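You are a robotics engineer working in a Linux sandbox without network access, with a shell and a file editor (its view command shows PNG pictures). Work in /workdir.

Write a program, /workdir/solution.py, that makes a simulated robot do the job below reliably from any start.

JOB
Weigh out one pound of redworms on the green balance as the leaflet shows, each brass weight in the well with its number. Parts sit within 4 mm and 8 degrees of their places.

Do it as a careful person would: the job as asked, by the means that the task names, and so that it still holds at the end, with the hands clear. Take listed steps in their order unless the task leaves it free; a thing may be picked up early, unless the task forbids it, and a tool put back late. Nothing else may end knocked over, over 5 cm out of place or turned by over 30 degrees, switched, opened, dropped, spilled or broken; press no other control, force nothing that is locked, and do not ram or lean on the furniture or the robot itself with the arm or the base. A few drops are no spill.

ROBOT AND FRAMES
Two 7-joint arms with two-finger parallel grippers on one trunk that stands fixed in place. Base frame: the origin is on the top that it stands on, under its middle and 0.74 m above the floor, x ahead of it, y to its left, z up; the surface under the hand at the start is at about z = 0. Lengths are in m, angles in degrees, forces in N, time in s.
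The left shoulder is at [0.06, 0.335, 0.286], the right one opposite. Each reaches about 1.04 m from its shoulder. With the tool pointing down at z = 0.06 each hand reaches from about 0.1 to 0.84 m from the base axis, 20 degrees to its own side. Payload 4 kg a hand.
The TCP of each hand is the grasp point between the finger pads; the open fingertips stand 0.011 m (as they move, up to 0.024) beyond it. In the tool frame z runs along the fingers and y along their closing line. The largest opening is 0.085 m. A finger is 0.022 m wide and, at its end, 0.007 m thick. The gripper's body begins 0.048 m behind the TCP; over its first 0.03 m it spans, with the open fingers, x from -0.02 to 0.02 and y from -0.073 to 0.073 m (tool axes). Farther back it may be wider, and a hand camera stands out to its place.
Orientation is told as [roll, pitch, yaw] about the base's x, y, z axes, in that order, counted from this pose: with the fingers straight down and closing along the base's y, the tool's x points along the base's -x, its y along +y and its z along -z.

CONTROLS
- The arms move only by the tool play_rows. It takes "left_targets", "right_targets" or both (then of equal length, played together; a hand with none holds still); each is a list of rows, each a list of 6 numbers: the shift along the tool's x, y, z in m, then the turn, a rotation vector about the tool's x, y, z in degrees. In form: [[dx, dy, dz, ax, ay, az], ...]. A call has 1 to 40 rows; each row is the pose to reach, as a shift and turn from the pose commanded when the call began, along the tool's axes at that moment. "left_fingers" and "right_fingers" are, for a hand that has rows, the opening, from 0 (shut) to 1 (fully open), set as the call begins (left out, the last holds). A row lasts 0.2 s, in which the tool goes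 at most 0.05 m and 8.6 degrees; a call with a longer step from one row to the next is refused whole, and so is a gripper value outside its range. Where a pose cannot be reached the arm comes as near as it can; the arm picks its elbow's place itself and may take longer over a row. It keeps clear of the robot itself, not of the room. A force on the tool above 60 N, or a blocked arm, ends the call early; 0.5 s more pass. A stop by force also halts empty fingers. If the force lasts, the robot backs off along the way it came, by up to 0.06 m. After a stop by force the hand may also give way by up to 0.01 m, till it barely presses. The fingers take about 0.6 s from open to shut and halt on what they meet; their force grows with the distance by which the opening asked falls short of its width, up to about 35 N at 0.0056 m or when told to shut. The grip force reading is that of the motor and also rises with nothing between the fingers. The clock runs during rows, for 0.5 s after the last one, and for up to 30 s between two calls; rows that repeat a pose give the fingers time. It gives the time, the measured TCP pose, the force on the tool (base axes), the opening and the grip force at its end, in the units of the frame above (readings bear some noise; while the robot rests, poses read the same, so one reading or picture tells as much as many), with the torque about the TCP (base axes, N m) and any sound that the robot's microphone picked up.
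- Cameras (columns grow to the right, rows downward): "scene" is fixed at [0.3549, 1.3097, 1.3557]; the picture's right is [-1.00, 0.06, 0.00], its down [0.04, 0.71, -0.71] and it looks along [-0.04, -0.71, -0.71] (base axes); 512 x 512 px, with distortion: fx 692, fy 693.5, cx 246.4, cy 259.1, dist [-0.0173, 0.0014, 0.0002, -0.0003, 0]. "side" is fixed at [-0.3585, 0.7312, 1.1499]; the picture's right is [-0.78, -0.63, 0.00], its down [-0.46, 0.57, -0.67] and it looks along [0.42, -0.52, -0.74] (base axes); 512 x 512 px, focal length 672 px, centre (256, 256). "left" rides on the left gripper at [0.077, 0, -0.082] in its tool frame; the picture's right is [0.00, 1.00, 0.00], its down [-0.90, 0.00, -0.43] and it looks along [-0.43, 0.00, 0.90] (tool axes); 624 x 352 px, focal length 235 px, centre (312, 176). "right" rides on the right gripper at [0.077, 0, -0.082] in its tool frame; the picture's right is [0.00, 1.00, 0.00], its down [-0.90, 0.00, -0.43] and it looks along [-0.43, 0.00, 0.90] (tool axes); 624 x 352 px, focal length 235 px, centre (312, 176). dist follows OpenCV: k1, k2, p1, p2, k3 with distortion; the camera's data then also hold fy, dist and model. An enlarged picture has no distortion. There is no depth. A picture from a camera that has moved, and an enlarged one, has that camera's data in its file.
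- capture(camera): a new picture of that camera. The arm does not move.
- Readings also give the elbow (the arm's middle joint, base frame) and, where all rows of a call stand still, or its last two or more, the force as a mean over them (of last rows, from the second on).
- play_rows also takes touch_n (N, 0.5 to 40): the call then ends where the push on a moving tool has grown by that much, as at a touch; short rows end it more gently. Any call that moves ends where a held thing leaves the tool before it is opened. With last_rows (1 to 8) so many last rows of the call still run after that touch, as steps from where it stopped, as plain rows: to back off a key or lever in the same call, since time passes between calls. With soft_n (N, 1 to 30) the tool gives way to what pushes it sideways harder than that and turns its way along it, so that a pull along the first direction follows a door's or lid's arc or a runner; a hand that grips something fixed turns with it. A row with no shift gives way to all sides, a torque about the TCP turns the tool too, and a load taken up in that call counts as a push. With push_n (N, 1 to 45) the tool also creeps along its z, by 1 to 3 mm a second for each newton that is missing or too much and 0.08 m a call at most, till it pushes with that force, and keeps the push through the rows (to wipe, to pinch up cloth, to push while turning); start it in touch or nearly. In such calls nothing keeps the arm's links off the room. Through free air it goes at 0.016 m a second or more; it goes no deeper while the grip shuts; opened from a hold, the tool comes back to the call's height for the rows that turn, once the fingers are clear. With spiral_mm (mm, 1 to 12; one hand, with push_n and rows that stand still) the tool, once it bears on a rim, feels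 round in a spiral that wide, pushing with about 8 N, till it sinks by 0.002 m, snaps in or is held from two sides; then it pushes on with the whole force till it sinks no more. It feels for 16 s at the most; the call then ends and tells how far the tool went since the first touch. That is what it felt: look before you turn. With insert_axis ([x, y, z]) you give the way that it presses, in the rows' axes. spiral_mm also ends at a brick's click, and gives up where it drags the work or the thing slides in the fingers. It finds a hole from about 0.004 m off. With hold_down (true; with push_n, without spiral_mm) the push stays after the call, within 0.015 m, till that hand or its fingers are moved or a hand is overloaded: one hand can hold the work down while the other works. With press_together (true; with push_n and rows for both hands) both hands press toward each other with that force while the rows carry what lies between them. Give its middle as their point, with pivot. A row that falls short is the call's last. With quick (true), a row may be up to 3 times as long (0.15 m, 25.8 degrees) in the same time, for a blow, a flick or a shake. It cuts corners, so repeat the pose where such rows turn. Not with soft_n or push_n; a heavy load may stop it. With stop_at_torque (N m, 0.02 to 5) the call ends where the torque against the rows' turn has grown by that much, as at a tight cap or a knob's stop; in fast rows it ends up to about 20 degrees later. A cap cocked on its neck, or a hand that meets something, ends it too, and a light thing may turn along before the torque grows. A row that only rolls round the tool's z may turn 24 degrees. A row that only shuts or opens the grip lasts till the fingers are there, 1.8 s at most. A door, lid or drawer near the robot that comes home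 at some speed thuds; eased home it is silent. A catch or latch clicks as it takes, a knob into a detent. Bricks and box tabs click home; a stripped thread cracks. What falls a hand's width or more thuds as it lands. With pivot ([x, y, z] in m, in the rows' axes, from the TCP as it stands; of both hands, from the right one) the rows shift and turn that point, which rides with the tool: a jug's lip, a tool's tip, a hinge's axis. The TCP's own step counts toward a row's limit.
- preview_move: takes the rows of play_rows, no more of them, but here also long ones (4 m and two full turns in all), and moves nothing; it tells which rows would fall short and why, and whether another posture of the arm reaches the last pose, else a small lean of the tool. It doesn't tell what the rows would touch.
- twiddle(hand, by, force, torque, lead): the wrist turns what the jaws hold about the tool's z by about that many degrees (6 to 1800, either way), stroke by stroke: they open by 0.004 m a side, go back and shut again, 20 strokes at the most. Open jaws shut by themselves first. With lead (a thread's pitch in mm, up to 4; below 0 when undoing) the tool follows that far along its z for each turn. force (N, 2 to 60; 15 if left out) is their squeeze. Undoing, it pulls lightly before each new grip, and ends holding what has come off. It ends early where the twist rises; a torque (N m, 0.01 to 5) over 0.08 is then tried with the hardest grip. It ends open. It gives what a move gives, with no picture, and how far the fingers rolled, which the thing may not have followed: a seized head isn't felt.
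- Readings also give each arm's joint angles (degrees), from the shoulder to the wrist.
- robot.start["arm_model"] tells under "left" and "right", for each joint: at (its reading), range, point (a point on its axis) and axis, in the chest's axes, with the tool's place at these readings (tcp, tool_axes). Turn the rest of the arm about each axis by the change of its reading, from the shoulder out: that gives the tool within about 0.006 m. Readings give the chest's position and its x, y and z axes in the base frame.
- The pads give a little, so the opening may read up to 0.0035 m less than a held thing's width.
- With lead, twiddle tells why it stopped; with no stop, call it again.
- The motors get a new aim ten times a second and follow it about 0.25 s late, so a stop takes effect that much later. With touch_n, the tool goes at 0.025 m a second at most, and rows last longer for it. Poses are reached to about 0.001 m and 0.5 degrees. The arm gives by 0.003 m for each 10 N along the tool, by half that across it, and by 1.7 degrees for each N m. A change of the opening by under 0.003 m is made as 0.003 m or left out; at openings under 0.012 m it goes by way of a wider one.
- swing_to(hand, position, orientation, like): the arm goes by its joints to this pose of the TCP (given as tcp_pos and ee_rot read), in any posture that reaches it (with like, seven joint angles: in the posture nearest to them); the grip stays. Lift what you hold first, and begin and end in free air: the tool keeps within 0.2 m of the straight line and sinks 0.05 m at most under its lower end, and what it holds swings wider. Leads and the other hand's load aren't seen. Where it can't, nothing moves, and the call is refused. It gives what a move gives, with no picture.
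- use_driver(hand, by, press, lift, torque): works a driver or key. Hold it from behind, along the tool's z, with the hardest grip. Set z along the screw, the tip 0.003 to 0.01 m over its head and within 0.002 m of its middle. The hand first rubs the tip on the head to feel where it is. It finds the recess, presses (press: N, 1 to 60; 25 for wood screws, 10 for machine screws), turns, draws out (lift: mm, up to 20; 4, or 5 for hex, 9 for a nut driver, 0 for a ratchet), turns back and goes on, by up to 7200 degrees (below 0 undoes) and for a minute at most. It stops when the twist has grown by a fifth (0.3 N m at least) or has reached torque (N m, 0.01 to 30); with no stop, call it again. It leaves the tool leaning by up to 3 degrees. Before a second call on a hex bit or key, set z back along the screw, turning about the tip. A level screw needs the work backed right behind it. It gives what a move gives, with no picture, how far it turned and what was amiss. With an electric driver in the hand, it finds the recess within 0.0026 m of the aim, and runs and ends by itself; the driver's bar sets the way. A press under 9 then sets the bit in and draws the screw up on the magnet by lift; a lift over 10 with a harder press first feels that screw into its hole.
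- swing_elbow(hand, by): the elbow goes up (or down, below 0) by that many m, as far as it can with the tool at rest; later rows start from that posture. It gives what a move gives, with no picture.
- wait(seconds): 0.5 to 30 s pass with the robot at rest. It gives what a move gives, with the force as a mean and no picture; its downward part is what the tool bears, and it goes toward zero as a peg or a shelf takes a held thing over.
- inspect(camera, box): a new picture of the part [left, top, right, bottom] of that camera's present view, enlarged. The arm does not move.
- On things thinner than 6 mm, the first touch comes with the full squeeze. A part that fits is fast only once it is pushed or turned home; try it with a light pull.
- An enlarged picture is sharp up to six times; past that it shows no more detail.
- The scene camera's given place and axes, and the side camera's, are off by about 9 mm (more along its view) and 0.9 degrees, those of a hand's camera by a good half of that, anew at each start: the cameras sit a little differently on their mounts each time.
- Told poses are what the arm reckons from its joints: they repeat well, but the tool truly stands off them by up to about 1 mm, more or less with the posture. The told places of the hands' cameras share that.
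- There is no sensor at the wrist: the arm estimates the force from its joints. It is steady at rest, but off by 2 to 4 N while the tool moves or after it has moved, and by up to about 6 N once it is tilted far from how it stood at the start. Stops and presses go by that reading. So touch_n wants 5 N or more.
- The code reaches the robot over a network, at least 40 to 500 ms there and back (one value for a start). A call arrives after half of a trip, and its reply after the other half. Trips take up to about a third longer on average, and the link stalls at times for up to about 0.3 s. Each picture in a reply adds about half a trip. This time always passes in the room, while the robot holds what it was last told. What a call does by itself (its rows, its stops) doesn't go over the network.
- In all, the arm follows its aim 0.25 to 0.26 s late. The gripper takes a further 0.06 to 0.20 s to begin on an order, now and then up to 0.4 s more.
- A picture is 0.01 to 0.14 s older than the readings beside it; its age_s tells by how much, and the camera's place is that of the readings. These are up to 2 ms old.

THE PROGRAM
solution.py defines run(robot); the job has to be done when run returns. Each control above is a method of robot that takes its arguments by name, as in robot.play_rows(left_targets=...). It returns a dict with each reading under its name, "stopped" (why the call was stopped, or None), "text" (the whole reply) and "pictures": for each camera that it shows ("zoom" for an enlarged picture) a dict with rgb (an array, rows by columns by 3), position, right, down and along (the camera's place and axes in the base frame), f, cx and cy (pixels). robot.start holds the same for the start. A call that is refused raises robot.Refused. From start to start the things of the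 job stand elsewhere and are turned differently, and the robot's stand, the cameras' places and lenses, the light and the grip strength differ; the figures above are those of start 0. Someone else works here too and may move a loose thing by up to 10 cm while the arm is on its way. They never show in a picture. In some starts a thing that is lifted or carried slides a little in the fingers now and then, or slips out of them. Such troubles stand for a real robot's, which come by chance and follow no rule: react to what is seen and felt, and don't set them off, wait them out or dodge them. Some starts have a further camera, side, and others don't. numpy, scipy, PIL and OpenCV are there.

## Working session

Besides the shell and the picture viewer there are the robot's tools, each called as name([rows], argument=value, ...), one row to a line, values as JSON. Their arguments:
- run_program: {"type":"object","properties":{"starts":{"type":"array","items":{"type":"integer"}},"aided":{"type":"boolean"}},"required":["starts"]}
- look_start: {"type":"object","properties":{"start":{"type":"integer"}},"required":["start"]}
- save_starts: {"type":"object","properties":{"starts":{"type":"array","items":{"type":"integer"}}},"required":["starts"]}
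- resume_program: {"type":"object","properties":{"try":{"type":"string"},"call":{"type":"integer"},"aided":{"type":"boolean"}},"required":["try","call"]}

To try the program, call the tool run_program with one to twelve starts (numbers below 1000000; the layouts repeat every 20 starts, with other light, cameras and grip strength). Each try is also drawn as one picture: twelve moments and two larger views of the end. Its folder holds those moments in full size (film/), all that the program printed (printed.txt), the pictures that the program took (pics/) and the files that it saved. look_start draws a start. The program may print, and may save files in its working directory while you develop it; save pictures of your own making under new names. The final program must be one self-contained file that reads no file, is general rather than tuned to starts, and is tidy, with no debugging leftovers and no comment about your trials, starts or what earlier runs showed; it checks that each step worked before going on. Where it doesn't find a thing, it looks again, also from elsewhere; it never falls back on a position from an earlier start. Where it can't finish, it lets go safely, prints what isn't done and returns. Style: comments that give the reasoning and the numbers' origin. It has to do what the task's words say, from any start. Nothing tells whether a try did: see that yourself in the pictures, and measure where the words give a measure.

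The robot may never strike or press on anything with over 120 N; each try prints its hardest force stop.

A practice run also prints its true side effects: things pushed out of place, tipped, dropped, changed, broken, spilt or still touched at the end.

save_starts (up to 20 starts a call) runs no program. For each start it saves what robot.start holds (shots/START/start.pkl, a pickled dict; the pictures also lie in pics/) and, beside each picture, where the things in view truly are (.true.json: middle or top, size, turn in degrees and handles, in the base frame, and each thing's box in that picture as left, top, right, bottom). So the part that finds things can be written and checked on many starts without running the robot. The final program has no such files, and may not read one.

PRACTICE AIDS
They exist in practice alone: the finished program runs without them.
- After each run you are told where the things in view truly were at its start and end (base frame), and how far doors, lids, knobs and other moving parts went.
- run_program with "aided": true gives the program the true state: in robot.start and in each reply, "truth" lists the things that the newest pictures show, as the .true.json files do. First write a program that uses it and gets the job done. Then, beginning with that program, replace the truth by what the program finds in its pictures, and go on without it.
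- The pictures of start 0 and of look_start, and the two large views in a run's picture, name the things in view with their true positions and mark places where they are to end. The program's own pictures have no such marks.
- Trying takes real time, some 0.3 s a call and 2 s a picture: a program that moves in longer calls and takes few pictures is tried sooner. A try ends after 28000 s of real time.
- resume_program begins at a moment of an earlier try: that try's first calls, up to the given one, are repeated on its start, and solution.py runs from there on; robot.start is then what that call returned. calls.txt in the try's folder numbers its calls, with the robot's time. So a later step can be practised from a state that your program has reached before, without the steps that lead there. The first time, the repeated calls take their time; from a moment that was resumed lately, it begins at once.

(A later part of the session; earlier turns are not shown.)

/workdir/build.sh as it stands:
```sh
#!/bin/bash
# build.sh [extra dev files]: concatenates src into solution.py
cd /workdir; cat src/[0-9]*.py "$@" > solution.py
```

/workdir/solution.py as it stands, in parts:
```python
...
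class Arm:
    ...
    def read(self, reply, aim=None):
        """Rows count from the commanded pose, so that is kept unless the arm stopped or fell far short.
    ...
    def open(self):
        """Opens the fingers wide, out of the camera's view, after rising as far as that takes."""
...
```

```bash
cd /workdir; cat src/65_search.py src/70_scene.py
```

```text
# ----------------------------------------------------------------------------
# Searching pictures for things whose pose is not known
# ----------------------------------------------------------------------------
def search_face(shape, views, frame, xs, ys, turns, known=()):
    """Slides and turns a shape's face in its own plane to where the pictures show its edges.

    frame: the shape's pose at no shift. xs, ys: the spans of shift. Returns (score, pose).
    The pictures are laid on that plane, where edges that truly lie in it coincide. An edge's
    direction is kept as a complex number with the angle doubled, so its sign does not matter.
    """
    cell = 0.002
    edges = shape.creases
    points, along = carry(inv(shape.face), edges[:, :3]), edges[:, 3:] @ shape.face[:3, :3]
    flat = np.abs(points[:, 2]) < 0.001
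    points, along = points[flat, :2] @ [1, 1j], along[flat, :2] @ [1, 1j]
    n = int(np.abs(points).max() / cell) + 2
    gx, gy = (np.arange(round(a / cell) - n, round(b / cell) + n + 1) * cell for a, b in (xs, ys))
    plane = frame @ shape.face
    grid = carry(plane, np.dstack([*np.meshgrid(gx, gy), np.zeros((len(gy), len(gx)))]))
    field, tint, count = np.zeros(grid.shape[:2], complex), 0.0, np.full(grid.shape[:2], 0.5)
    for view in views:
        uv = view.project(grid)
        free = cv2.erode(sample(view.free(known, False), uv), np.ones((5, 5)))
        if not free.any():
            continue
        flat_rgb = np.log(sample(cv2.GaussianBlur(view.rgb, (0, 0), max(0.5, view.f / 1000)), uv) + 15)
        slope = cv2.Sobel(flat_rgb, -1, 0, 1) - 1j * cv2.Sobel(flat_rgb, -1, 1, 0)
        doubled = (slope ** 2).mean(2)
        field = field + free * doubled / (np.abs(doubled) + 0.3 ** 2)
        tint, count = tint + free * sample(view.colour(shape.tint), uv), count + free
    field = cv2.GaussianBlur(np.dstack([field.real / count, field.imag / count, tint / count]), (0, 0), 1.3)
    best = (-1, frame)
    for turn in turns:
        turning = np.exp(1j * np.radians(turn))
        ij = np.round(np.c_[(points * turning).real, (points * turning).imag] / cell).astype(np.int32) + n
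        doubled = (along * turning) ** 2 / len(points)
        kernel = np.zeros((2 * n + 1, 2 * n + 1, 3))
        cv2.fillConvexPoly(kernel, cv2.convexHull(ij), (0, 0, 1))
        kernel *= 0.15 / kernel.sum()  # the colour inside only tips the scale
        np.add.at(kernel, (ij[:, 1], ij[:, 0]), np.c_[doubled.real, doubled.imag, 0 * doubled.real])
        score = cv2.matchTemplate(field.astype(np.float32), kernel.astype(np.float32), cv2.TM_CCORR)
        i, j = np.unravel_index(score.argmax(), score.shape)
        if score[i, j] > best[0]:
            best = (float(score[i, j]), plane @ rigid((gx[j + n], gy[i + n], 0)) @ spin(Z, turn) @ inv(shape.face))
    return best


def likeliest_spot(colour, views, known, allowed):
    """Where the pictures agree most on a patch of that colour: (score, point).

    allowed(points) tells where to consider. The heights cover the bench and the balance.
    """
    cell, radius = 0.004, {"brass": 0.011, "red": 0.024}[colour]
    xy = np.dstack(np.meshgrid(np.arange(-0.06, 0.74, cell), np.arange(-0.8, 0.9, cell)))
    best = (0.0, None)
    for level, z in enumerate(radius * 1.7 + np.array([0, 0.02, 0.05, 0.09])):
        grid = np.dstack([xy, np.full(xy.shape[:2], z)])
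        hits, count = 0.0, 0.8
        for view in views:
            uv, free = view.project(grid), view.free(known)
            hits, count = hits + sample(view.colour(colour) * free, uv), count + sample(free, uv)
        score = cv2.GaussianBlur(hits / count, (0, 0), 0.6 * radius / cell) * (1 - 0.1 * level)
        peaks = (score == cv2.dilate(score, np.ones((5, 5)))) & (score > best[0]) & (score > 0.02)
        points, score = grid[peaks], score[peaks] * allowed(grid[peaks])
        if len(points) and score.max() > best[0]:
            best = (float(score.max()), points[score.argmax()])
    return best


def attitudes():
    """Turns that point a thing's axis every way, about 22 degrees apart."""
    return [spin(Z, a) @ spin(Y, t) for t in (0, 20, 45, 70, 95, 120, 150, 180)
            for a in np.linspace(0, 360, int(18 * np.sin(np.radians(t))) + 1, endpoint=False)]


def search_round(shapes, views, middle, known, span):
    """Poses within span of middle whose outlines cover most of the colour, the best first.

    Returns (gain, thing) pairs; the gain is the area of colour covered less that of what is not.
    """
    cell = max(shape.radius for shape in shapes) / 20
    steps = np.arange(-span, span + cell, 1.5 * cell)
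    middles = middle + np.stack(np.meshgrid(steps, steps, steps), -1).reshape(-1, 3)
    n, frames = 26, []
    for view in views:
        zoom = 1 / (cell * view.scale(middle))
        size = tuple(np.round(view.size * zoom).astype(int))
        colour = view.colour(shapes[0].colour)
        # A glint is white whatever it lies on, so it counts neither way.
        free = view.free(known) * np.maximum(colour, ramp(-view.rgb.min(2), -235, -215))
        colour, free = (cv2.resize(a, size, interpolation=cv2.INTER_AREA) for a in (colour * free, free))
        # Each outline is slid over the picture by way of the spectra.
        padded = [cv2.getOptimalDFTSize(side + 2 * n) for side in colour.shape]
        spectra = np.fft.rfft2([colour, free], padded)
        frames.append((view, zoom, spectra, padded, (view.project(middles) + 0.5) * zoom - 0.5 + n))
    found = []
    for shape, turn in product(shapes, attitudes()):
        pose = rigid(middle) @ turn @ rigid(-shape.middle)
        gain = 0.0
        for view, zoom, spectra, padded, places in frames:
            def drawn(parts):
                kernel = np.zeros((2 * n + 1, 2 * n + 1), np.float32)
                for points in parts:
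                    uv = (view.project(carry(pose, points.reshape(-1, 3))) - view.project(middle)) * zoom + n
                    cv2.fillConvexPoly(kernel, cv2.convexHull(np.round(8 * uv).astype(np.int32)), 1, shift=3)
                return cv2.blur(kernel, (3, 3)) ** 2  # takes back the half pixel that drawing adds
            reward = drawn(shape.coloured)
            cost = 0.5 * reward
            if shape.clear:
                # A cup's wall and foot mirror the grey bench when seen aslant. Its top is all red, and so
                # is its foot when seen squarely.
                foot, top = (drawn([disc]) for disc in shape.coloured[0])
                slant = angle(view.eye - middle, pose[:3, 2])
                top, foot = top * (slant < 75) + foot * (slant > 135), foot * (105 < slant < 125)
                reward, cost = reward + top - 1.5 * foot, 0.25 * (reward - foot) + 0.8 * top
            kernels = np.array([reward, -cost], np.float32)[:, ::-1, ::-1]
            gains = np.fft.irfft2((spectra * np.fft.rfft2(kernels, padded)).sum(0), padded)
            gain = gain + sample(gains, places) * cell ** 2 / len(views)
        # Nothing sinks into the bench.
        gain[middles[:, 2] - middle[2] + carry(pose, shape.shell)[:, 2].min() < -0.004] = -1
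        found.append((float(gain.max()), Thing(shape, rigid(middles[gain.argmax()] - middle) @ pose)))
    return sorted(found, key=itemgetter(0), reverse=True)


def identify_round(shapes, views, middle, known, span):
    """The weight or cup near middle, fitted: (share of its edges found, thing)."""
    ranked = [thing for _, thing in search_round(shapes, views, middle, known, span)]
    # Outlines alone tell little of which end is the top, so the best is also tried the other way round.
    best = ranked[0]
    guesses = ranked[:6] + [Thing(best.shape, best.pose @ turned_about(np.eye(4), best.shape.middle, spin(X, 180)))]
    blockers = [solid for thing in known for solid in thing.solids]
    _, best = best_fit(guesses, views, doubt(0.005, 0.005, 15, 0), 0.003, blockers)
    return refined(best, views, doubt(0.003, 0.003, 7, 0, rigid(best.shape.middle)), blockers)


def identify_flat(thing, views, blockers):
    """A tray or the balance, fitted from a rough pose: (share of its edges found, thing).

    Its outline leaves open which way round it stands, how a tray leans and how the beam tips.
    """
    shape, pose = thing.shape, thing.pose
    if isinstance(shape, Balance):
        doubts = doubt(0.006, 0.001, 0, 3)
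        guesses = [Thing(s, pose @ spin(Z, turn)) for s in (BALANCE, *TIPPED) for turn in (0, 180)]
    else:
        doubts = doubt(0.006, 0.006, 5, 3)
        leans = [np.eye(4)] + [spin(Z, a) @ spin(Y, 9) @ spin(Z, -a) for a in range(0, 360, 60)]
        guesses = [Thing(shape, pose @ shape.face @ lean @ inv(shape.face)) for lean in leans]
        pose = best_fit(guesses, views, doubts, 0.006, blockers)[1].pose
        guesses = [Thing(shape, pose @ spin(Z, turn)) for turn in range(0, 360, 90 * len(shape.turns))]
    return refined(best_fit(guesses, views, doubts, 0.004, blockers)[1], views, doubts / 2, blockers)


def calibrate(things, views, reach):
    """Fits the cameras' mounts, along with flat things that are seen from many sides."""
    def blockers(thing):
        return [solid for other in things if other is not thing and other.shape is not BOARD for solid in other.solids]

    doubts = {t: doubt(0.01, 0.004, 4, 4) if isinstance(t.shape, Tray) else doubt(0.01, 0, 0, 4) for t in things}
    sights = [(thing, view) for thing in things for view in views if view.inside(view.project(thing.shell)).any()]
    return fit(sights, doubts, reach, blockers, mounts=True)


# ----------------------------------------------------------------------------
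# What is on the bench
# ----------------------------------------------------------------------------
# Where a shape belongs: on which other, and where in that one's frame.
Place = namedtuple("Place", "shape carrier x y")
# The leaflet's steps 2 to 5; in step 1 the balance only stands there.
STEPS = [[Place(PLATE, BALANCE, -Balance.ARM, 0)],
         [Place(HOLDER, BALANCE, Balance.ARM, 0)],
         [Place(shape, PLATE, x, y) for shape, (x, y, _) in zip((EIGHT, FOUR, TWO, TWO), PLATE.wells)],
         [Place(CUP, HOLDER, x, y) for x, y, _ in HOLDER.wells]]
PLACES = [place for step in STEPS for place in step]
WANTED = {BALANCE: 1, HOLDER: 1, PLATE: 1, CUP: 4, EIGHT: 1, FOUR: 1, TWO: 2}


class Scene:
    """The things that have been found, and the looking that keeps them up to date."""

    def __init__(self, robot):
        chains = {hand: Chain(robot.start, hand) for hand in HANDS}
        self.room = Room([chain.shoulder for chain in chains.values()])
        self.arms = left, right = [Arm(robot, hand, chains[hand], self.room) for hand in HANDS]
        left.other, right.other = right, left
        self.things, self.floor = self.room.things, []
        # The wall is beyond the right arm as it stands. The balls are 3 cm stouter than the elbow itself.
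        centres, radii = right.body(right.q[None], right.balls())
        self.room.assume_bounds((centres[0, :, 1] - radii).min() - 0.02)

    # -- what is known --------------------------------------------------------
    def all(self, shape):
        return [thing for thing in self.things if thing.shape.name == shape.name]

    def missing(self):
        return [shape for shape, count in WANTED.items() if len(self.all(shape)) < count]

    def seat(self, place):
        """The pose in which a thing sits in its place. The pans stay level however the beam tips."""
        carrier, = self.all(place.carrier)
        seat = carrier.pose @ carrier.shape.seat(place.x, place.y)
        return seat @ aligned(Z, seat[2, :3])

    def sits(self, thing, place):
        """Whether the thing's measured pose is that of the place, within the job's 4 mm and 8 degrees."""
        if thing.shape is not place.shape or not self.all(place.carrier):
            return False
        off = inv(self.seat(place)) @ thing.pose
        turn = min(abs((heading(off) - t + 180) % 360 - 180) for t in thing.shape.turns)
        if thing.shape.round:
            return np.hypot(*off[:2, 3]) < 0.0035 and abs(off[2, 3]) < 0.0035 and tilt(off) < 5
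        # On the pan's rim a tray would stand 8 mm high, or lean by 4 degrees. If it is low and level, the
        # pan holds it within 1.5 mm; the rest allows for the pan having been seen from another posture.
        return np.hypot(*off[:2, 3]) < 0.008 and thing.pose[2, 3] < Balance.RIM - 0.003 and tilt(off) < 2 and turn < 4

    def note_places(self):
        """A thing that is once seen in a place counts as there, until verify() finds otherwise."""
        for thing, place in product(self.things, PLACES):
            if not thing.place and not self.occupant(place) and self.sits(thing, place):
                thing.place = place

    def occupant(self, place):
        return next((thing for thing in self.things if thing.place == place), None)

    def loose(self, shape):
        return [thing for thing in self.all(shape) if not thing.place]

    def riders(self, carrier):
        """What sits on the carrier, and on that."""
        first = [thing for thing in self.things if thing.place and thing.place.carrier.name == carrier.shape.name]
        return first + [rider for thing in first for rider in self.riders(thing)]

    def forget(self, thing):
        if thing in self.things:
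            for gone in [thing] + self.riders(thing):
                self.things.remove(gone)

    def settle(self, thing):
        """A thing within a few millimetres of the bench or a board rests on it."""
        if thing.shape.round and tilt(thing.pose) < 3:
            thing.pose = thing.pose @ aligned(Z, thing.pose[2, :3])
        under = [solid for board in self.all(BOARD) for solid in board.solids]
        gap = min([thing.shell[:, 2].min()] + [distance(solid, thing.shell).min() for solid in under])
        if abs(gap) < 0.004:
            thing.pose = rigid(-gap * Z) @ thing.pose

    # -- taking pictures ------------------------------------------------------
    def nearest_arms(self, thing):
        return sorted(self.arms, key=lambda arm: np.linalg.norm(arm.chain.shoulder - thing.middle))

    def survey(self, turn):
        views = []
        for arm in self.arms:
            arm.other.park()
            for pose in survey_poses(np.sign(arm.chain.shoulder[1]), turn):
                if arm.visit([pose]):
                    views.append(arm.look())
        return views

    def close_views(self, thing, slants, spare, earlier=(), arms=None, farther=0.0):
        """Enlarged pictures of a thing from different sides, one for each slant, as far as they can be had."""
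        views = []
        for arm in arms or self.nearest_arms(thing):
            for slant in slants[len(views):]:
                arm.other.park()
                for q in viewpoints(arm, thing, slant, [view.pose for view in [*earlier, *views]], farther):
                    with suppress(NoWay):
                        arm.go(q)
                        views.append(arm.look(thing, spare))
                        break
        return views

    def refit(self, thing, views, doubts):
        """Brings a thing's pose up to date. Returns the share of its edges found; 0 if it is not there."""
        blockers, riders = self.room.blockers([thing]), self.riders(thing)
        shapes = (BALANCE, *TIPPED) if isinstance(thing.shape, Balance) else [thing.shape]
        fits = [refined(Thing(shape, thing.pose), views, doubts, blockers) for shape in shapes]
        share, best = max(fits, key=itemgetter(0))
        if share >= FAINT:
            for rider in riders:
                rider.pose = best.pose @ inv(thing.pose) @ rider.pose
            thing.shape, thing.pose = best.shape, best.pose
        return share if share >= FAINT else 0

    # -- finding things -------------------------------------------------------
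    def first_look(self):
        """Finds the room's bounds and the things in it, and learns how the cameras sit."""
        views = []
        for turn in range(3):
            views += self.survey(turn)
            for arm in self.arms:
                arm.camera.balance_white([view for view in views if view.camera is arm.camera])
            # The leaflet stands at the back of the bench and faces the robot.
            score, pose = max((search_face(LEAFLET, views, rigid(x * X), (0, 0), (-0.3, 0.4), [0])
                               for x in np.arange(0.54, 0.8, 0.012)), key=itemgetter(0))
            leaflet = Thing(LEAFLET, pose)
            self.things[:] = [leaflet]
            balance = self.rough(BALANCE, views) if score > 0.14 else None
            if balance:
                break
        else:
            raise Setback("the leaflet and the balance were not found")
        self.room.learn_bounds(leaflet)
        self.floor = [Thing(FLOOR, leaflet.pose)]
        self.things.append(balance)
        for _ in range(2):
            score, pose = search_face(BOARD, views, np.eye(4), (0.2, 0.55), self.room.span,
                                      range(-30, 31, 2), self.things)
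            if score > 0.17:
                self.things.append(Thing(BOARD, pose))
        calibrate(self.things[1:], views, 0.012)
        self.room.travel = 0.078
        close = [view for arm in self.arms[::-1] for view in self.close_views(balance, (35, 35, 15), 0.015, arms=[arm])]
        calibrate(self.things[1:], views + close, 0.005)
        self.things.remove(balance)
        self.accept(*identify_flat(balance, close, []))
        for shape in (HOLDER, PLATE):
            close += self.find_flat(shape, views)
        calibrate(self.things[1:], views + close, 0.003)
        for thing in self.all(HOLDER) + self.all(PLATE):
            self.settle(thing)
        self.find_missing(views)

    def accept(self, share, thing):
        if share >= FOUND:
            self.settle(thing)
            self.things.append(thing)
            self.note_places()
        return share >= FOUND

    def rough(self, shape, views):
        """Where the pictures suggest that the balance or a tray is, if anywhere."""
        if shape is BALANCE:
            # A tray hides its pan, but then it tells where the balance is.
            pans = [rigid(tray.pose[:3, 3] * [1, 1, 0]) @ spin(Z, heading(tray.pose))
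                    for tray in self.all(PLATE) + self.all(HOLDER) if tray.pose[2, 3] > 0.06]
            under = [Thing(BALANCE, pan @ spin(Z, turn) @ rigid(-x * X))
                     for pan, x, turn in product(pans, (-Balance.ARM, Balance.ARM), range(0, 360, 90))]
            if under:
                return best_fit(under, views, doubt(0.004, 0.001, 0, 2), 0.004, self.room.blockers())[1]
            heights, turns, xs = [0], range(0, 360, 4), (0.1, 0.6)
        else:  # on a board or the bench, or already in a pan
            heights, turns, xs = [0.007, Balance.FLOOR], range(0, 90, 5), (0.03, 0.68)
        known = [thing for thing in self.things if thing.shape is LEAFLET or isinstance(thing.shape, Tray)]
        score, pose = max((search_face(shape, views, rigid(z * Z), xs, self.room.span, turns,
                                       known + (self.all(BALANCE) if z < 0.05 else [])) for z in heights),
                          key=itemgetter(0))
        return Thing(shape, pose) if score > 0.18 else None

    def find_flat(self, shape, views):
        """Looks closely at the likeliest place of the balance or a tray. Returns the pictures that show it."""
        guess = self.rough(shape, views)
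        close = self.close_views(guess, (35, 30), 0.025) if guess else []
        if not close or not self.accept(*identify_flat(guess, close, self.room.blockers())):
            return []
        for place in PLACES:  # things that stand close together in a tray are best found by their places
            if place.carrier is shape is not BALANCE and place.shape in self.missing():
                rider = Thing(place.shape, self.seat(place), place)
                if self.refit(rider, close, doubt(0.001, 0.001, 1, 0)) >= CLEAR:
                    self.things.append(rider)
        return close

    def find_round(self, colour, views):
        """Looks closely at patches of the colour that nothing known explains, until no such thing is missing."""
        shapes, barren = [shape for shape in WANTED if shape.colour == colour], []

        def allowed(points):
            good = (np.abs(points[:, 1] - np.mean(self.room.span)) < 0.7) & (points[:, 0] < self.room.x_max)
            for point in barren:
                good &= np.linalg.norm(points[:, :2] - point[:2], axis=1) > 0.025
            return good

        for _ in range(8):
            if not set(shapes) & set(self.missing()):
                return
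            known = self.things + self.floor
            score, point = likeliest_spot(colour, views, known, allowed)
            if score < 0.12:
                return
            # The patch gives the thing's middle to about 2 cm. A doubtful fit earns one more picture.
            guess, close = Thing(shapes[0], rigid(point - shapes[0].middle)), []
            share, span = 0, 0.01 + 0.45 * guess.shape.radius
            for slants in ((35, 35), (25,)):
                close += self.close_views(guess, slants, span + 0.008, close) if share < CLEAR else []
                if share < CLEAR and len(close) > 1:
                    share, thing = identify_round(shapes, close, point, known, span)
            if share >= FOUND and len(self.all(thing.shape)) == WANTED[thing.shape]:
                for moved in self.loose(thing.shape):  # one too many: an earlier one must have been moved
                    self.forget(moved)
            if share < FOUND or not self.accept(share, thing):
                barren.append(point)

    def find_missing(self, views):
        for shape in (HOLDER, PLATE, BALANCE):
            if shape in self.missing():
                self.find_flat(shape, views)
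        for colour in ("red", "brass"):
            self.find_round(colour, views)

    def search(self, last_seen, turns):
        """Looks for what is missing: round where it was last seen, then all over the bench, once for each turn."""
        for thing in last_seen:
            if self.missing():
                below = Thing(thing.shape, rigid(thing.middle * [1, 1, 0]))
                self.find_missing(self.close_views(below, (30, 30, 15), 1.0, farther=0.08))
        for turn in turns:
            if self.missing():
                self.find_missing(self.survey(turn))
```

```bash
cd /workdir; cat src/75_plan.py
```

```text
# ----------------------------------------------------------------------------
# Choosing how to take a thing and how to set it down
# ----------------------------------------------------------------------------
BACK = 0.07    # the hand comes and goes this far along its own z
RISE = 0.015   # a thing first goes straight up by this much: past a well's rim or a board's edge
HOVER = 0.08   # and comes straight down from this high: above the cups that are already there
TIGHT = 0.001  # the least clearance that is planned with
STEEPEST = 76  # degrees from the vertical; beyond that the wrist comes down on the bench
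SPARE = (0.014, 0.007)  # how much wider than the thing the fingers open: at ease, or in a tight spot

# pose: the tool's, in the thing's frame. width: that of the thing between the pads.
Hold = namedtuple("Hold", "cost pose width")
# goal: the thing's pose when set down. q: the posture above it. final: that is its place, not a stop on the way.
Stow = namedtuple("Stow", "cost goal q final")
Plan = namedtuple("Plan", "cost arm thing place hold opening q stow")
# pose: the tool's as the stroke begins, in the thing's frame. q: the posture from which the hand comes to that.
Push = namedtuple("Push", "cost arm thing pose stroke q")


def crowding(gap):
    """A cost for little clearance. From 8 mm on there is none."""
    return np.where(gap < TIGHT, np.inf, 2 * (1 - np.minimum(gap, 0.008) / 0.008) ** 2)


def lean_of(poses):
    """Degrees by which the fingers point away from straight down."""
    return np.degrees(np.arccos(np.clip(-poses[..., 2, 2], -1, 1)))


def pinches(shape, low, high, width, lean):
    """Pad positions on one round stretch at one lean: (cost, reach past the axis, depth below the top, pose).

    The pads touch the stretch along a line; the longer that is, the less the thing can swivel.
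    """
    tip, axis = fingertip(width), np.linspace(low, high, 60)[:, None] * Z
    # The axis crosses the pad's middle line at this height on the thing, this far behind the tips.
    for height, behind in product(np.arange(low - 0.006, high, 0.0015),
                                  np.r_[-3:7, 8, 11, 15, 20] / 1000 if lean else (0,)):
        pose = rigid(height * Z) @ spin(Y, lean) @ FINGERS_DOWN @ rigid((behind - tip) * Z)
        x, _, z = carry(inv(pose), axis).T
        length = (high - low) * np.mean((abs(x) < PAD_HALF - 0.0015) & (z < tip - 0.002) & (z > tip - 0.034))
        corners = carry(pose, [(-PAD_HALF, 0, tip), (PAD_HALF, 0, tip)])
        past, deep = (-np.sign(lean) * corners[:, 0]).max(), shape.shell[:, 2].max() - corners[:, 2].min()
        cost = 1.5 * max(0, 1 - length / min(high - low, 0.024)) + 0.25 * (lean / 45) ** 2 + 10 * deep
        if length >= 0.004:
            # While the tips stay well short of the thing's far side, their reach is no matter.
            yield cost, max(past, width / 2 - 0.006), deep, pose


@lru_cache(maxsize=None)
def holds(shape):
    """Ways to pinch a shape, up to a spin about its axis."""
    found, length = [], shape.shell[:, 2].max()
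    if shape in WEIGHTS:  # one that lies along the balance's foot is free only at its two ends
        for side, past in product((-90, 90), (0.001, 0.004)):
            pose = rigid(length / 2 * Z) @ spin(X, side) @ rigid((past - fingertip(length)) * Z)
            found.append(Hold(1.5 - 100 * past, pose, length))
    for (low, high, width), lean in product(shape.grips, range(-135, 136, 15) if shape.round else range(-30, 31, 15)):
        balls, kept = hand_balls(round(width + 0.006, 3)), []
        for cost, past, deep, pose in sorted(pinches(shape, low, high, width, lean), key=lambda row: row[0]):
            # A worse hold is worth having only if it takes up clearly less room than the better ones.
            if any(c <= cost and p < past + 0.0009 and d < deep + 0.003 for c, p, d in kept):
                continue
            # The fingers must pass the rest of the thing, if possible even when they go 2 or 4 mm too deep.
            centres = spread(np.array([shifted(pose, back) for back in (-0.004, -0.002, 0, 0.01, 0.02, 0.04)]), balls)
            gaps = np.min([distance(solid, centres) - balls[:, 3] for solid in shape.solids], (0, 2))
            if gaps[2:].min() > 0.0015:
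                cost += 0.4 * np.sum(gaps[:2] <= 0.0015)
                if not any(c <= cost and p < past + 0.0009 and d < deep + 0.003 for c, p, d in kept):
                    kept.append((cost, past, deep))
                    found.append(Hold(cost, pose, width))
    return found


def stances(arm, poses, sweeps, away, skip):
    """For each tool pose, a cost and the posture from which the arm comes to it.

    sweeps: (opening, back, up) for each stage at which the hand must be clear. away: (back, up)
    of the poses that the arm must reach as well; the posture is that of the first of them.
    """
    gap, costs, postures = np.full(len(poses), AMPLE), np.full(len(poses), np.inf), np.zeros((len(poses), 7))
    for width, back, up in sweeps:
        live = np.flatnonzero(gap >= TIGHT)
        if len(live):
            stage = arm.hand_gap(shifted(poses[live], back, up), hand_balls(round(width, 3)), skip)
            gap[live] = np.minimum(gap[live], stage)
    live = np.flatnonzero(gap >= TIGHT)
    q, index = arm.chain.solve(poses[live]) if len(live) else (None, live)
    if len(index):
        index = live[index]
        cost = crowding(gap[index]) + 0.5 * (lean_of(poses[index]) / 45) ** 2
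        room = np.full(len(q), AMPLE)
        for back, up in [(0, 0), *away[::-1]]:
            ready, reached = arm.chain.follow(q, shifted(poses[index], back, up))
            cost[~reached | (arm.chain.slack(ready) < 2)] = np.inf
            room = np.minimum(room, arm.arm_gap(ready, hand_balls(0.04)))
        # The links, and the hand where a swing leaves it, want more room than the fingers do.
        room = np.minimum(room, arm.hand_gap(shifted(poses[index], back, up), hand_balls(0.04), skip))
        cost += crowding((room - 0.005) / 2) + 0.5 * (arm.effort(q) + arm.effort(ready, q))
        for i in np.argsort(-cost):
            costs[index[i]], postures[index[i]] = cost[i], ready[i]
    return costs, postures


def load_gap(scene, thing, poses, skip):
    """The clearance of a thing at each of the poses from all but the things to skip and the bench."""
    points = spread(poses, thing.shape.shell)
    return scene.room.gap(points, np.zeros(points.shape[1]), [thing, *skip], floor=-1)


def free_spots(scene, arm, thing):
    """Flat, open places within the arm's easy reach, on a board or on the bare bench."""
    points = np.array([(x, y, 0) for x in np.arange(0.2, 0.56, 0.02) for y in np.arange(*scene.room.span, 0.02)])
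    reach = np.linalg.norm((points - arm.chain.shoulder)[:, :2], axis=1)
    good = (reach > 0.27) & (reach < 0.6)
    for board in scene.all(BOARD):
        outside = (np.abs(carry(inv(board.pose), points)[:, :2]) - Board.HALF).max(1)
        good &= np.abs(outside) > thing.shape.radius + 0.01
        points[outside < 0, 2] = Board.THICK
    shells = [other.shell for other in scene.things if other is not thing and other.shape is not BOARD]
    clear = np.min([np.linalg.norm(points[:, None, :2] - shell[:, :2], axis=2).min(1) for shell in shells], 0)
    walls = np.minimum(np.abs(points[:, 1:2] - scene.room.span).min(1), scene.room.x_max - points[:, 0])
    merit = (np.minimum(clear - thing.shape.radius, 0.08) + 0.3 * np.minimum(walls, 0.3) - 0.3 * np.abs(reach - 0.42)
             - 0.03 * np.linalg.norm(points - thing.middle, axis=1))
    merit[~good | (clear < thing.shape.radius + 0.015)] = -np.inf
    spots = []
    while len(spots) < 3 and np.isfinite(merit.max()):
        spots.append(points[merit.argmax()])
        merit[np.linalg.norm(points - spots[-1], axis=1) < 0.08] = -np.inf
    return spots


def destinations(scene, arm, thing, place):
    """(costs, poses, final): the thing's place; else upright at a free spot; else lying there."""
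    found = []
    if place:
        seat = scene.seat(place)
        way = np.array([shifted(seat, 0, up) for up in np.linspace(0.01, HOVER, 5)])
        if load_gap(scene, thing, way, scene.all(place.carrier)).min() > 0:
            found.append((np.zeros(1), np.array([seat @ spin(Z, turn) for turn in thing.shape.turns]), True))
    stops = np.array([rigid(spot) @ spin(Z, turn)
                      for spot, turn in product(free_spots(scene, arm, thing), range(0, 360, 30))])
    if len(stops):
        found.append((np.full(1, 1.6), stops, False))
    if len(stops) and tilt(thing.pose) > 45:
        # One that stands on its head is first laid on its side, rolled whichever way suits the hand.
        poses = [thing.pose] if tilt(thing.pose) < 125 else [spin(Y, 90) @ spin(Z, roll) for roll in range(0, 360, 15)]
        # It must then lie so that the hand can come at it from its top end, 55 degrees off the vertical.
        top = np.degrees(np.arctan2(poses[0][1, 2], poses[0][0, 2]))
        again = stops @ rigid(0.03 * Z) @ spin(Z, top) @ spin(Y, 55) @ FINGERS_DOWN
        costs, _ = stances(arm, again, [(FULL_OPENING, BACK, 0), (0.05, 0, 0)], [(BACK, 0)], [thing])
        for pose in poses:
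            below = [*carry(pose, thing.shape.middle)[:2], carry(pose, thing.shape.shell)[:, 2].min()]
            found.append((5 + np.minimum(costs, 4), stops @ inv(rigid(below)) @ pose, False))
    return found


def best_stow(arm, thing, hold, ends, worst=np.inf):
    """The best way to set down a thing that is held like this, if one costs less than worst."""
    best = None
    sweeps = [(hold.width, 0, up) for up in (0, 0.012, 0.025, 0.045, HOVER)]
    sweeps += [(hold.width + SPARE[1], back, 0) for back in (0, 0.02, 0.04, BACK)]
    for extra, goals, final in ends:
        if extra.min() < worst and lean_of(goals @ hold.pose).min() < STEEPEST:
            costs, postures = stances(arm, goals @ hold.pose, sweeps, [(0, HOVER), (BACK, 0)], [thing])
            # A leaning hand sees and feels less well; a close fit is better made after a new grip.
            costs += extra + final * (lean_of(hold.pose) / 45) ** 2
            i = costs.argmin()
            if costs[i] < worst:
                worst, best = costs[i], Stow(costs[i], goals[i], postures[i], final)
    return best


def plan_move(scene, arm, thing, place):
    """The best way for this arm to bring the thing to its place or nearer to that, or None."""
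    if thing.shape.round and tilt(thing.pose) > 3:  # so that one of the spins closes the fingers level
        thing.pose = thing.pose @ spin(Z, np.degrees(np.arctan2(thing.pose[2, 1], thing.pose[2, 0])))
    table, spins = holds(thing.shape), np.array([spin(Z, turn) for turn in range(0, 360, 15)])
    poses = np.array([thing.pose @ spins @ hold.pose for hold in table])
    ends, best = destinations(scene, arm, thing, place), None
    touching = min(0.001, load_gap(scene, thing, thing.pose[None], scene.all(BOARD))[0]) - 0.001
    least = np.array([hold.cost for hold in table]) + 0.5 * (lean_of(poses).min(1) / 45) ** 2
    for row in np.argsort(least):
        hold, worst = table[row], best.cost if best else np.inf
        if least[row] + 0.7 > worst:  # what the postures cost at the very least, as a rule
            break
        grasps = poses[row][lean_of(poses[row]) < STEEPEST]
        if not len(grasps):
            continue
        lifted = np.min([load_gap(scene, thing, shifted(grasps, back, RISE) @ inv(grasps) @ thing.pose,
                                  scene.all(BOARD)) for back in (0, 0.02, 0.04, BACK)], 0)
        grasps = grasps[lifted >= touching]
        for extra, spare in zip((0, 0.8), SPARE):
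            sweeps = [(hold.width, 0, 0), *((hold.width + spare, back, 0) for back in (0, 0.01, 0.022, 0.04)),
                      (FULL_OPENING, BACK, 0), (hold.width, 0, RISE), (hold.width, 0.035, RISE)]
            costs, postures = stances(arm, grasps, sweeps, [(BACK, 0), (BACK, RISE)], [thing])
            costs += hold.cost + extra
            # A round thing may be set down with any spin, so how it was taken up does not matter to that.
            for i in np.argsort(costs)[:1 if thing.shape.round else None]:
                if costs[i] >= worst:
                    break
                taken = hold._replace(pose=inv(thing.pose) @ grasps[i])
                stow = best_stow(arm, thing, taken, ends, worst - costs[i])
                if stow:
                    worst = costs[i] + stow.cost
                    best = Plan(worst, arm, thing, place, taken, hold.width + spare, postures[i], stow)
            if len(grasps) == 0 or costs.min() < hold.cost + 1.3:
                break
    return best


def plan_push(scene, arm, thing):
    """The best way for this arm to push a weight or cup into the open with shut fingers, or None."""
    bottom, top = thing.shell[:, 2].min(), thing.shell[:, 2].max()
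    body = carry(thing.pose, np.mean(thing.shape.grips[0][:2]) * Z)
    under = scene.all(BOARD) if bottom > Board.THICK / 2 else []
    touching = min(0.001, load_gap(scene, thing, thing.pose[None], under)[0]) - 0.001
    balls, lengths, pushes = hand_balls(0.0), np.linspace(0.01, 0.06, 6), []
    # Tool poses that have the lowest 5 mm of the fingertips, which do the pushing, standing on the origin.
    tools = np.array([spin(Z, yaw) @ spin(Y, pitch) @ spin(X, roll) @ FINGERS_DOWN
                      for yaw, pitch, roll in product(range(0, 360, 20), range(-54, 55, 18), (-25, 0, 25))])
    for tool, points in zip(tools, spread(tools, balls) - balls[:, 3:] * Z):
        lowest = points[:, 2].min()
        tool[:3, 3] -= [*points[points[:, 2] < lowest + 0.005, :2].mean(0), lowest]
    for way in (spin(Z, turn)[:3, 0] for turn in range(0, 360, 20)):
        free = load_gap(scene, thing, np.array([rigid(length * way) @ thing.pose for length in lengths]), under)
        travel = lengths[np.cumprod(free >= touching) > 0].max(initial=0)
        # What a push is worth: the room that it wins for a ball the size of the hand, above the thing.
        above = (body + travel * way + 0.07 * Z)[None, None]
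        worth = 60 * scene.room.gap(above, np.full(1, 0.07), [thing], floor=-1)[0] + 20 * travel
        start, stroke = body - (((body - thing.shell) @ way).max() + 0.012) * way, (0.012 + travel) * way
        for share in (0.25, 0.65) if travel > 0.015 else ():  # low if there is room, else over the balance's foot
            poses = rigid((*start[:2], bottom + share * (top - bottom))) @ tools
            for part in (0.25, 0.5, 0.75):
                poses = poses[arm.hand_gap(rigid(part * stroke) @ poses, balls, [thing]) >= TIGHT]
            sweeps = [(0, back, 0) for back in (0, 0.02, 0.04, BACK)]
            costs, postures = stances(arm, poses, sweeps + [(FULL_OPENING, BACK, 0)], [(BACK, 0)], [])
            costs += stances(arm, rigid(stroke) @ poses, sweeps, [(BACK, 0)], [thing])[0]
            pushes += [Push(costs[i] / 4 + share - worth, arm, thing, inv(thing.pose) @ poses[i], stroke, postures[i])
                       for i in np.argsort(costs)[:1] if np.isfinite(costs[i])]
    return min(pushes, key=itemgetter(0), default=None)


def choose(scene, places):
    """The plan to carry out next. Wells nearest the dial go first, while there is room round them."""
    dial = carry(scene.all(BALANCE)[0].pose, 0.012 * Y)
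    places = sorted((place for place in places if scene.all(place.carrier)),
                    key=lambda place: np.linalg.norm((scene.seat(place)[:3, 3] - dial)[:2]))
    jobs = [(thing, place) for shape in dict.fromkeys(place.shape for place in places)
            for place in [next(place for place in places if place.shape is shape)]
            for thing in scene.loose(shape) if not scene.riders(thing)]  # a tray is only carried empty
    # What lies on the balance is in the way, so it goes first; what stands near an arm's foot goes last.
    jobs.sort(key=lambda job: -min(np.linalg.norm((job[0].middle - arm.chain.shoulder)[:2]) for arm in scene.arms)
              - (job[0].middle[2] > 0.08))
    best = None
    for rank in (0, 1):
        for thing, place in jobs:
            arm = scene.nearest_arms(thing)[rank]
            arm.other.park()
            plan = plan_move(scene, arm, thing, place)
            if plan and (not best or plan.cost + 1.5 * rank < best.cost):
                best = plan._replace(cost=plan.cost + 1.5 * rank)
            if best and best.cost < 3:
                return best
        if best and best.cost < 8:
            return best
    return best
```

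```bash
cd /workdir; pkill -f memlog; ./build.sh; python3 -c "import ast;ast.parse(open('solution.py').read())"; python3 /tmp/unused.py 2>&1 | tail; wc solution.py; awk 'length>120' solution.py | wc -l; grep -n "open(\|pickle\|truth\|dev wrapper" solution.py; cp solution.py /tmp/solution_v15.py
```

```text
unused ['_', 'run']
edges {'eye'}
  2213  15122 115462 solution.py
0
1010:    def open(self):
2013:    arm.open()
2098:    arm.open()
2115:                arm.open()
```

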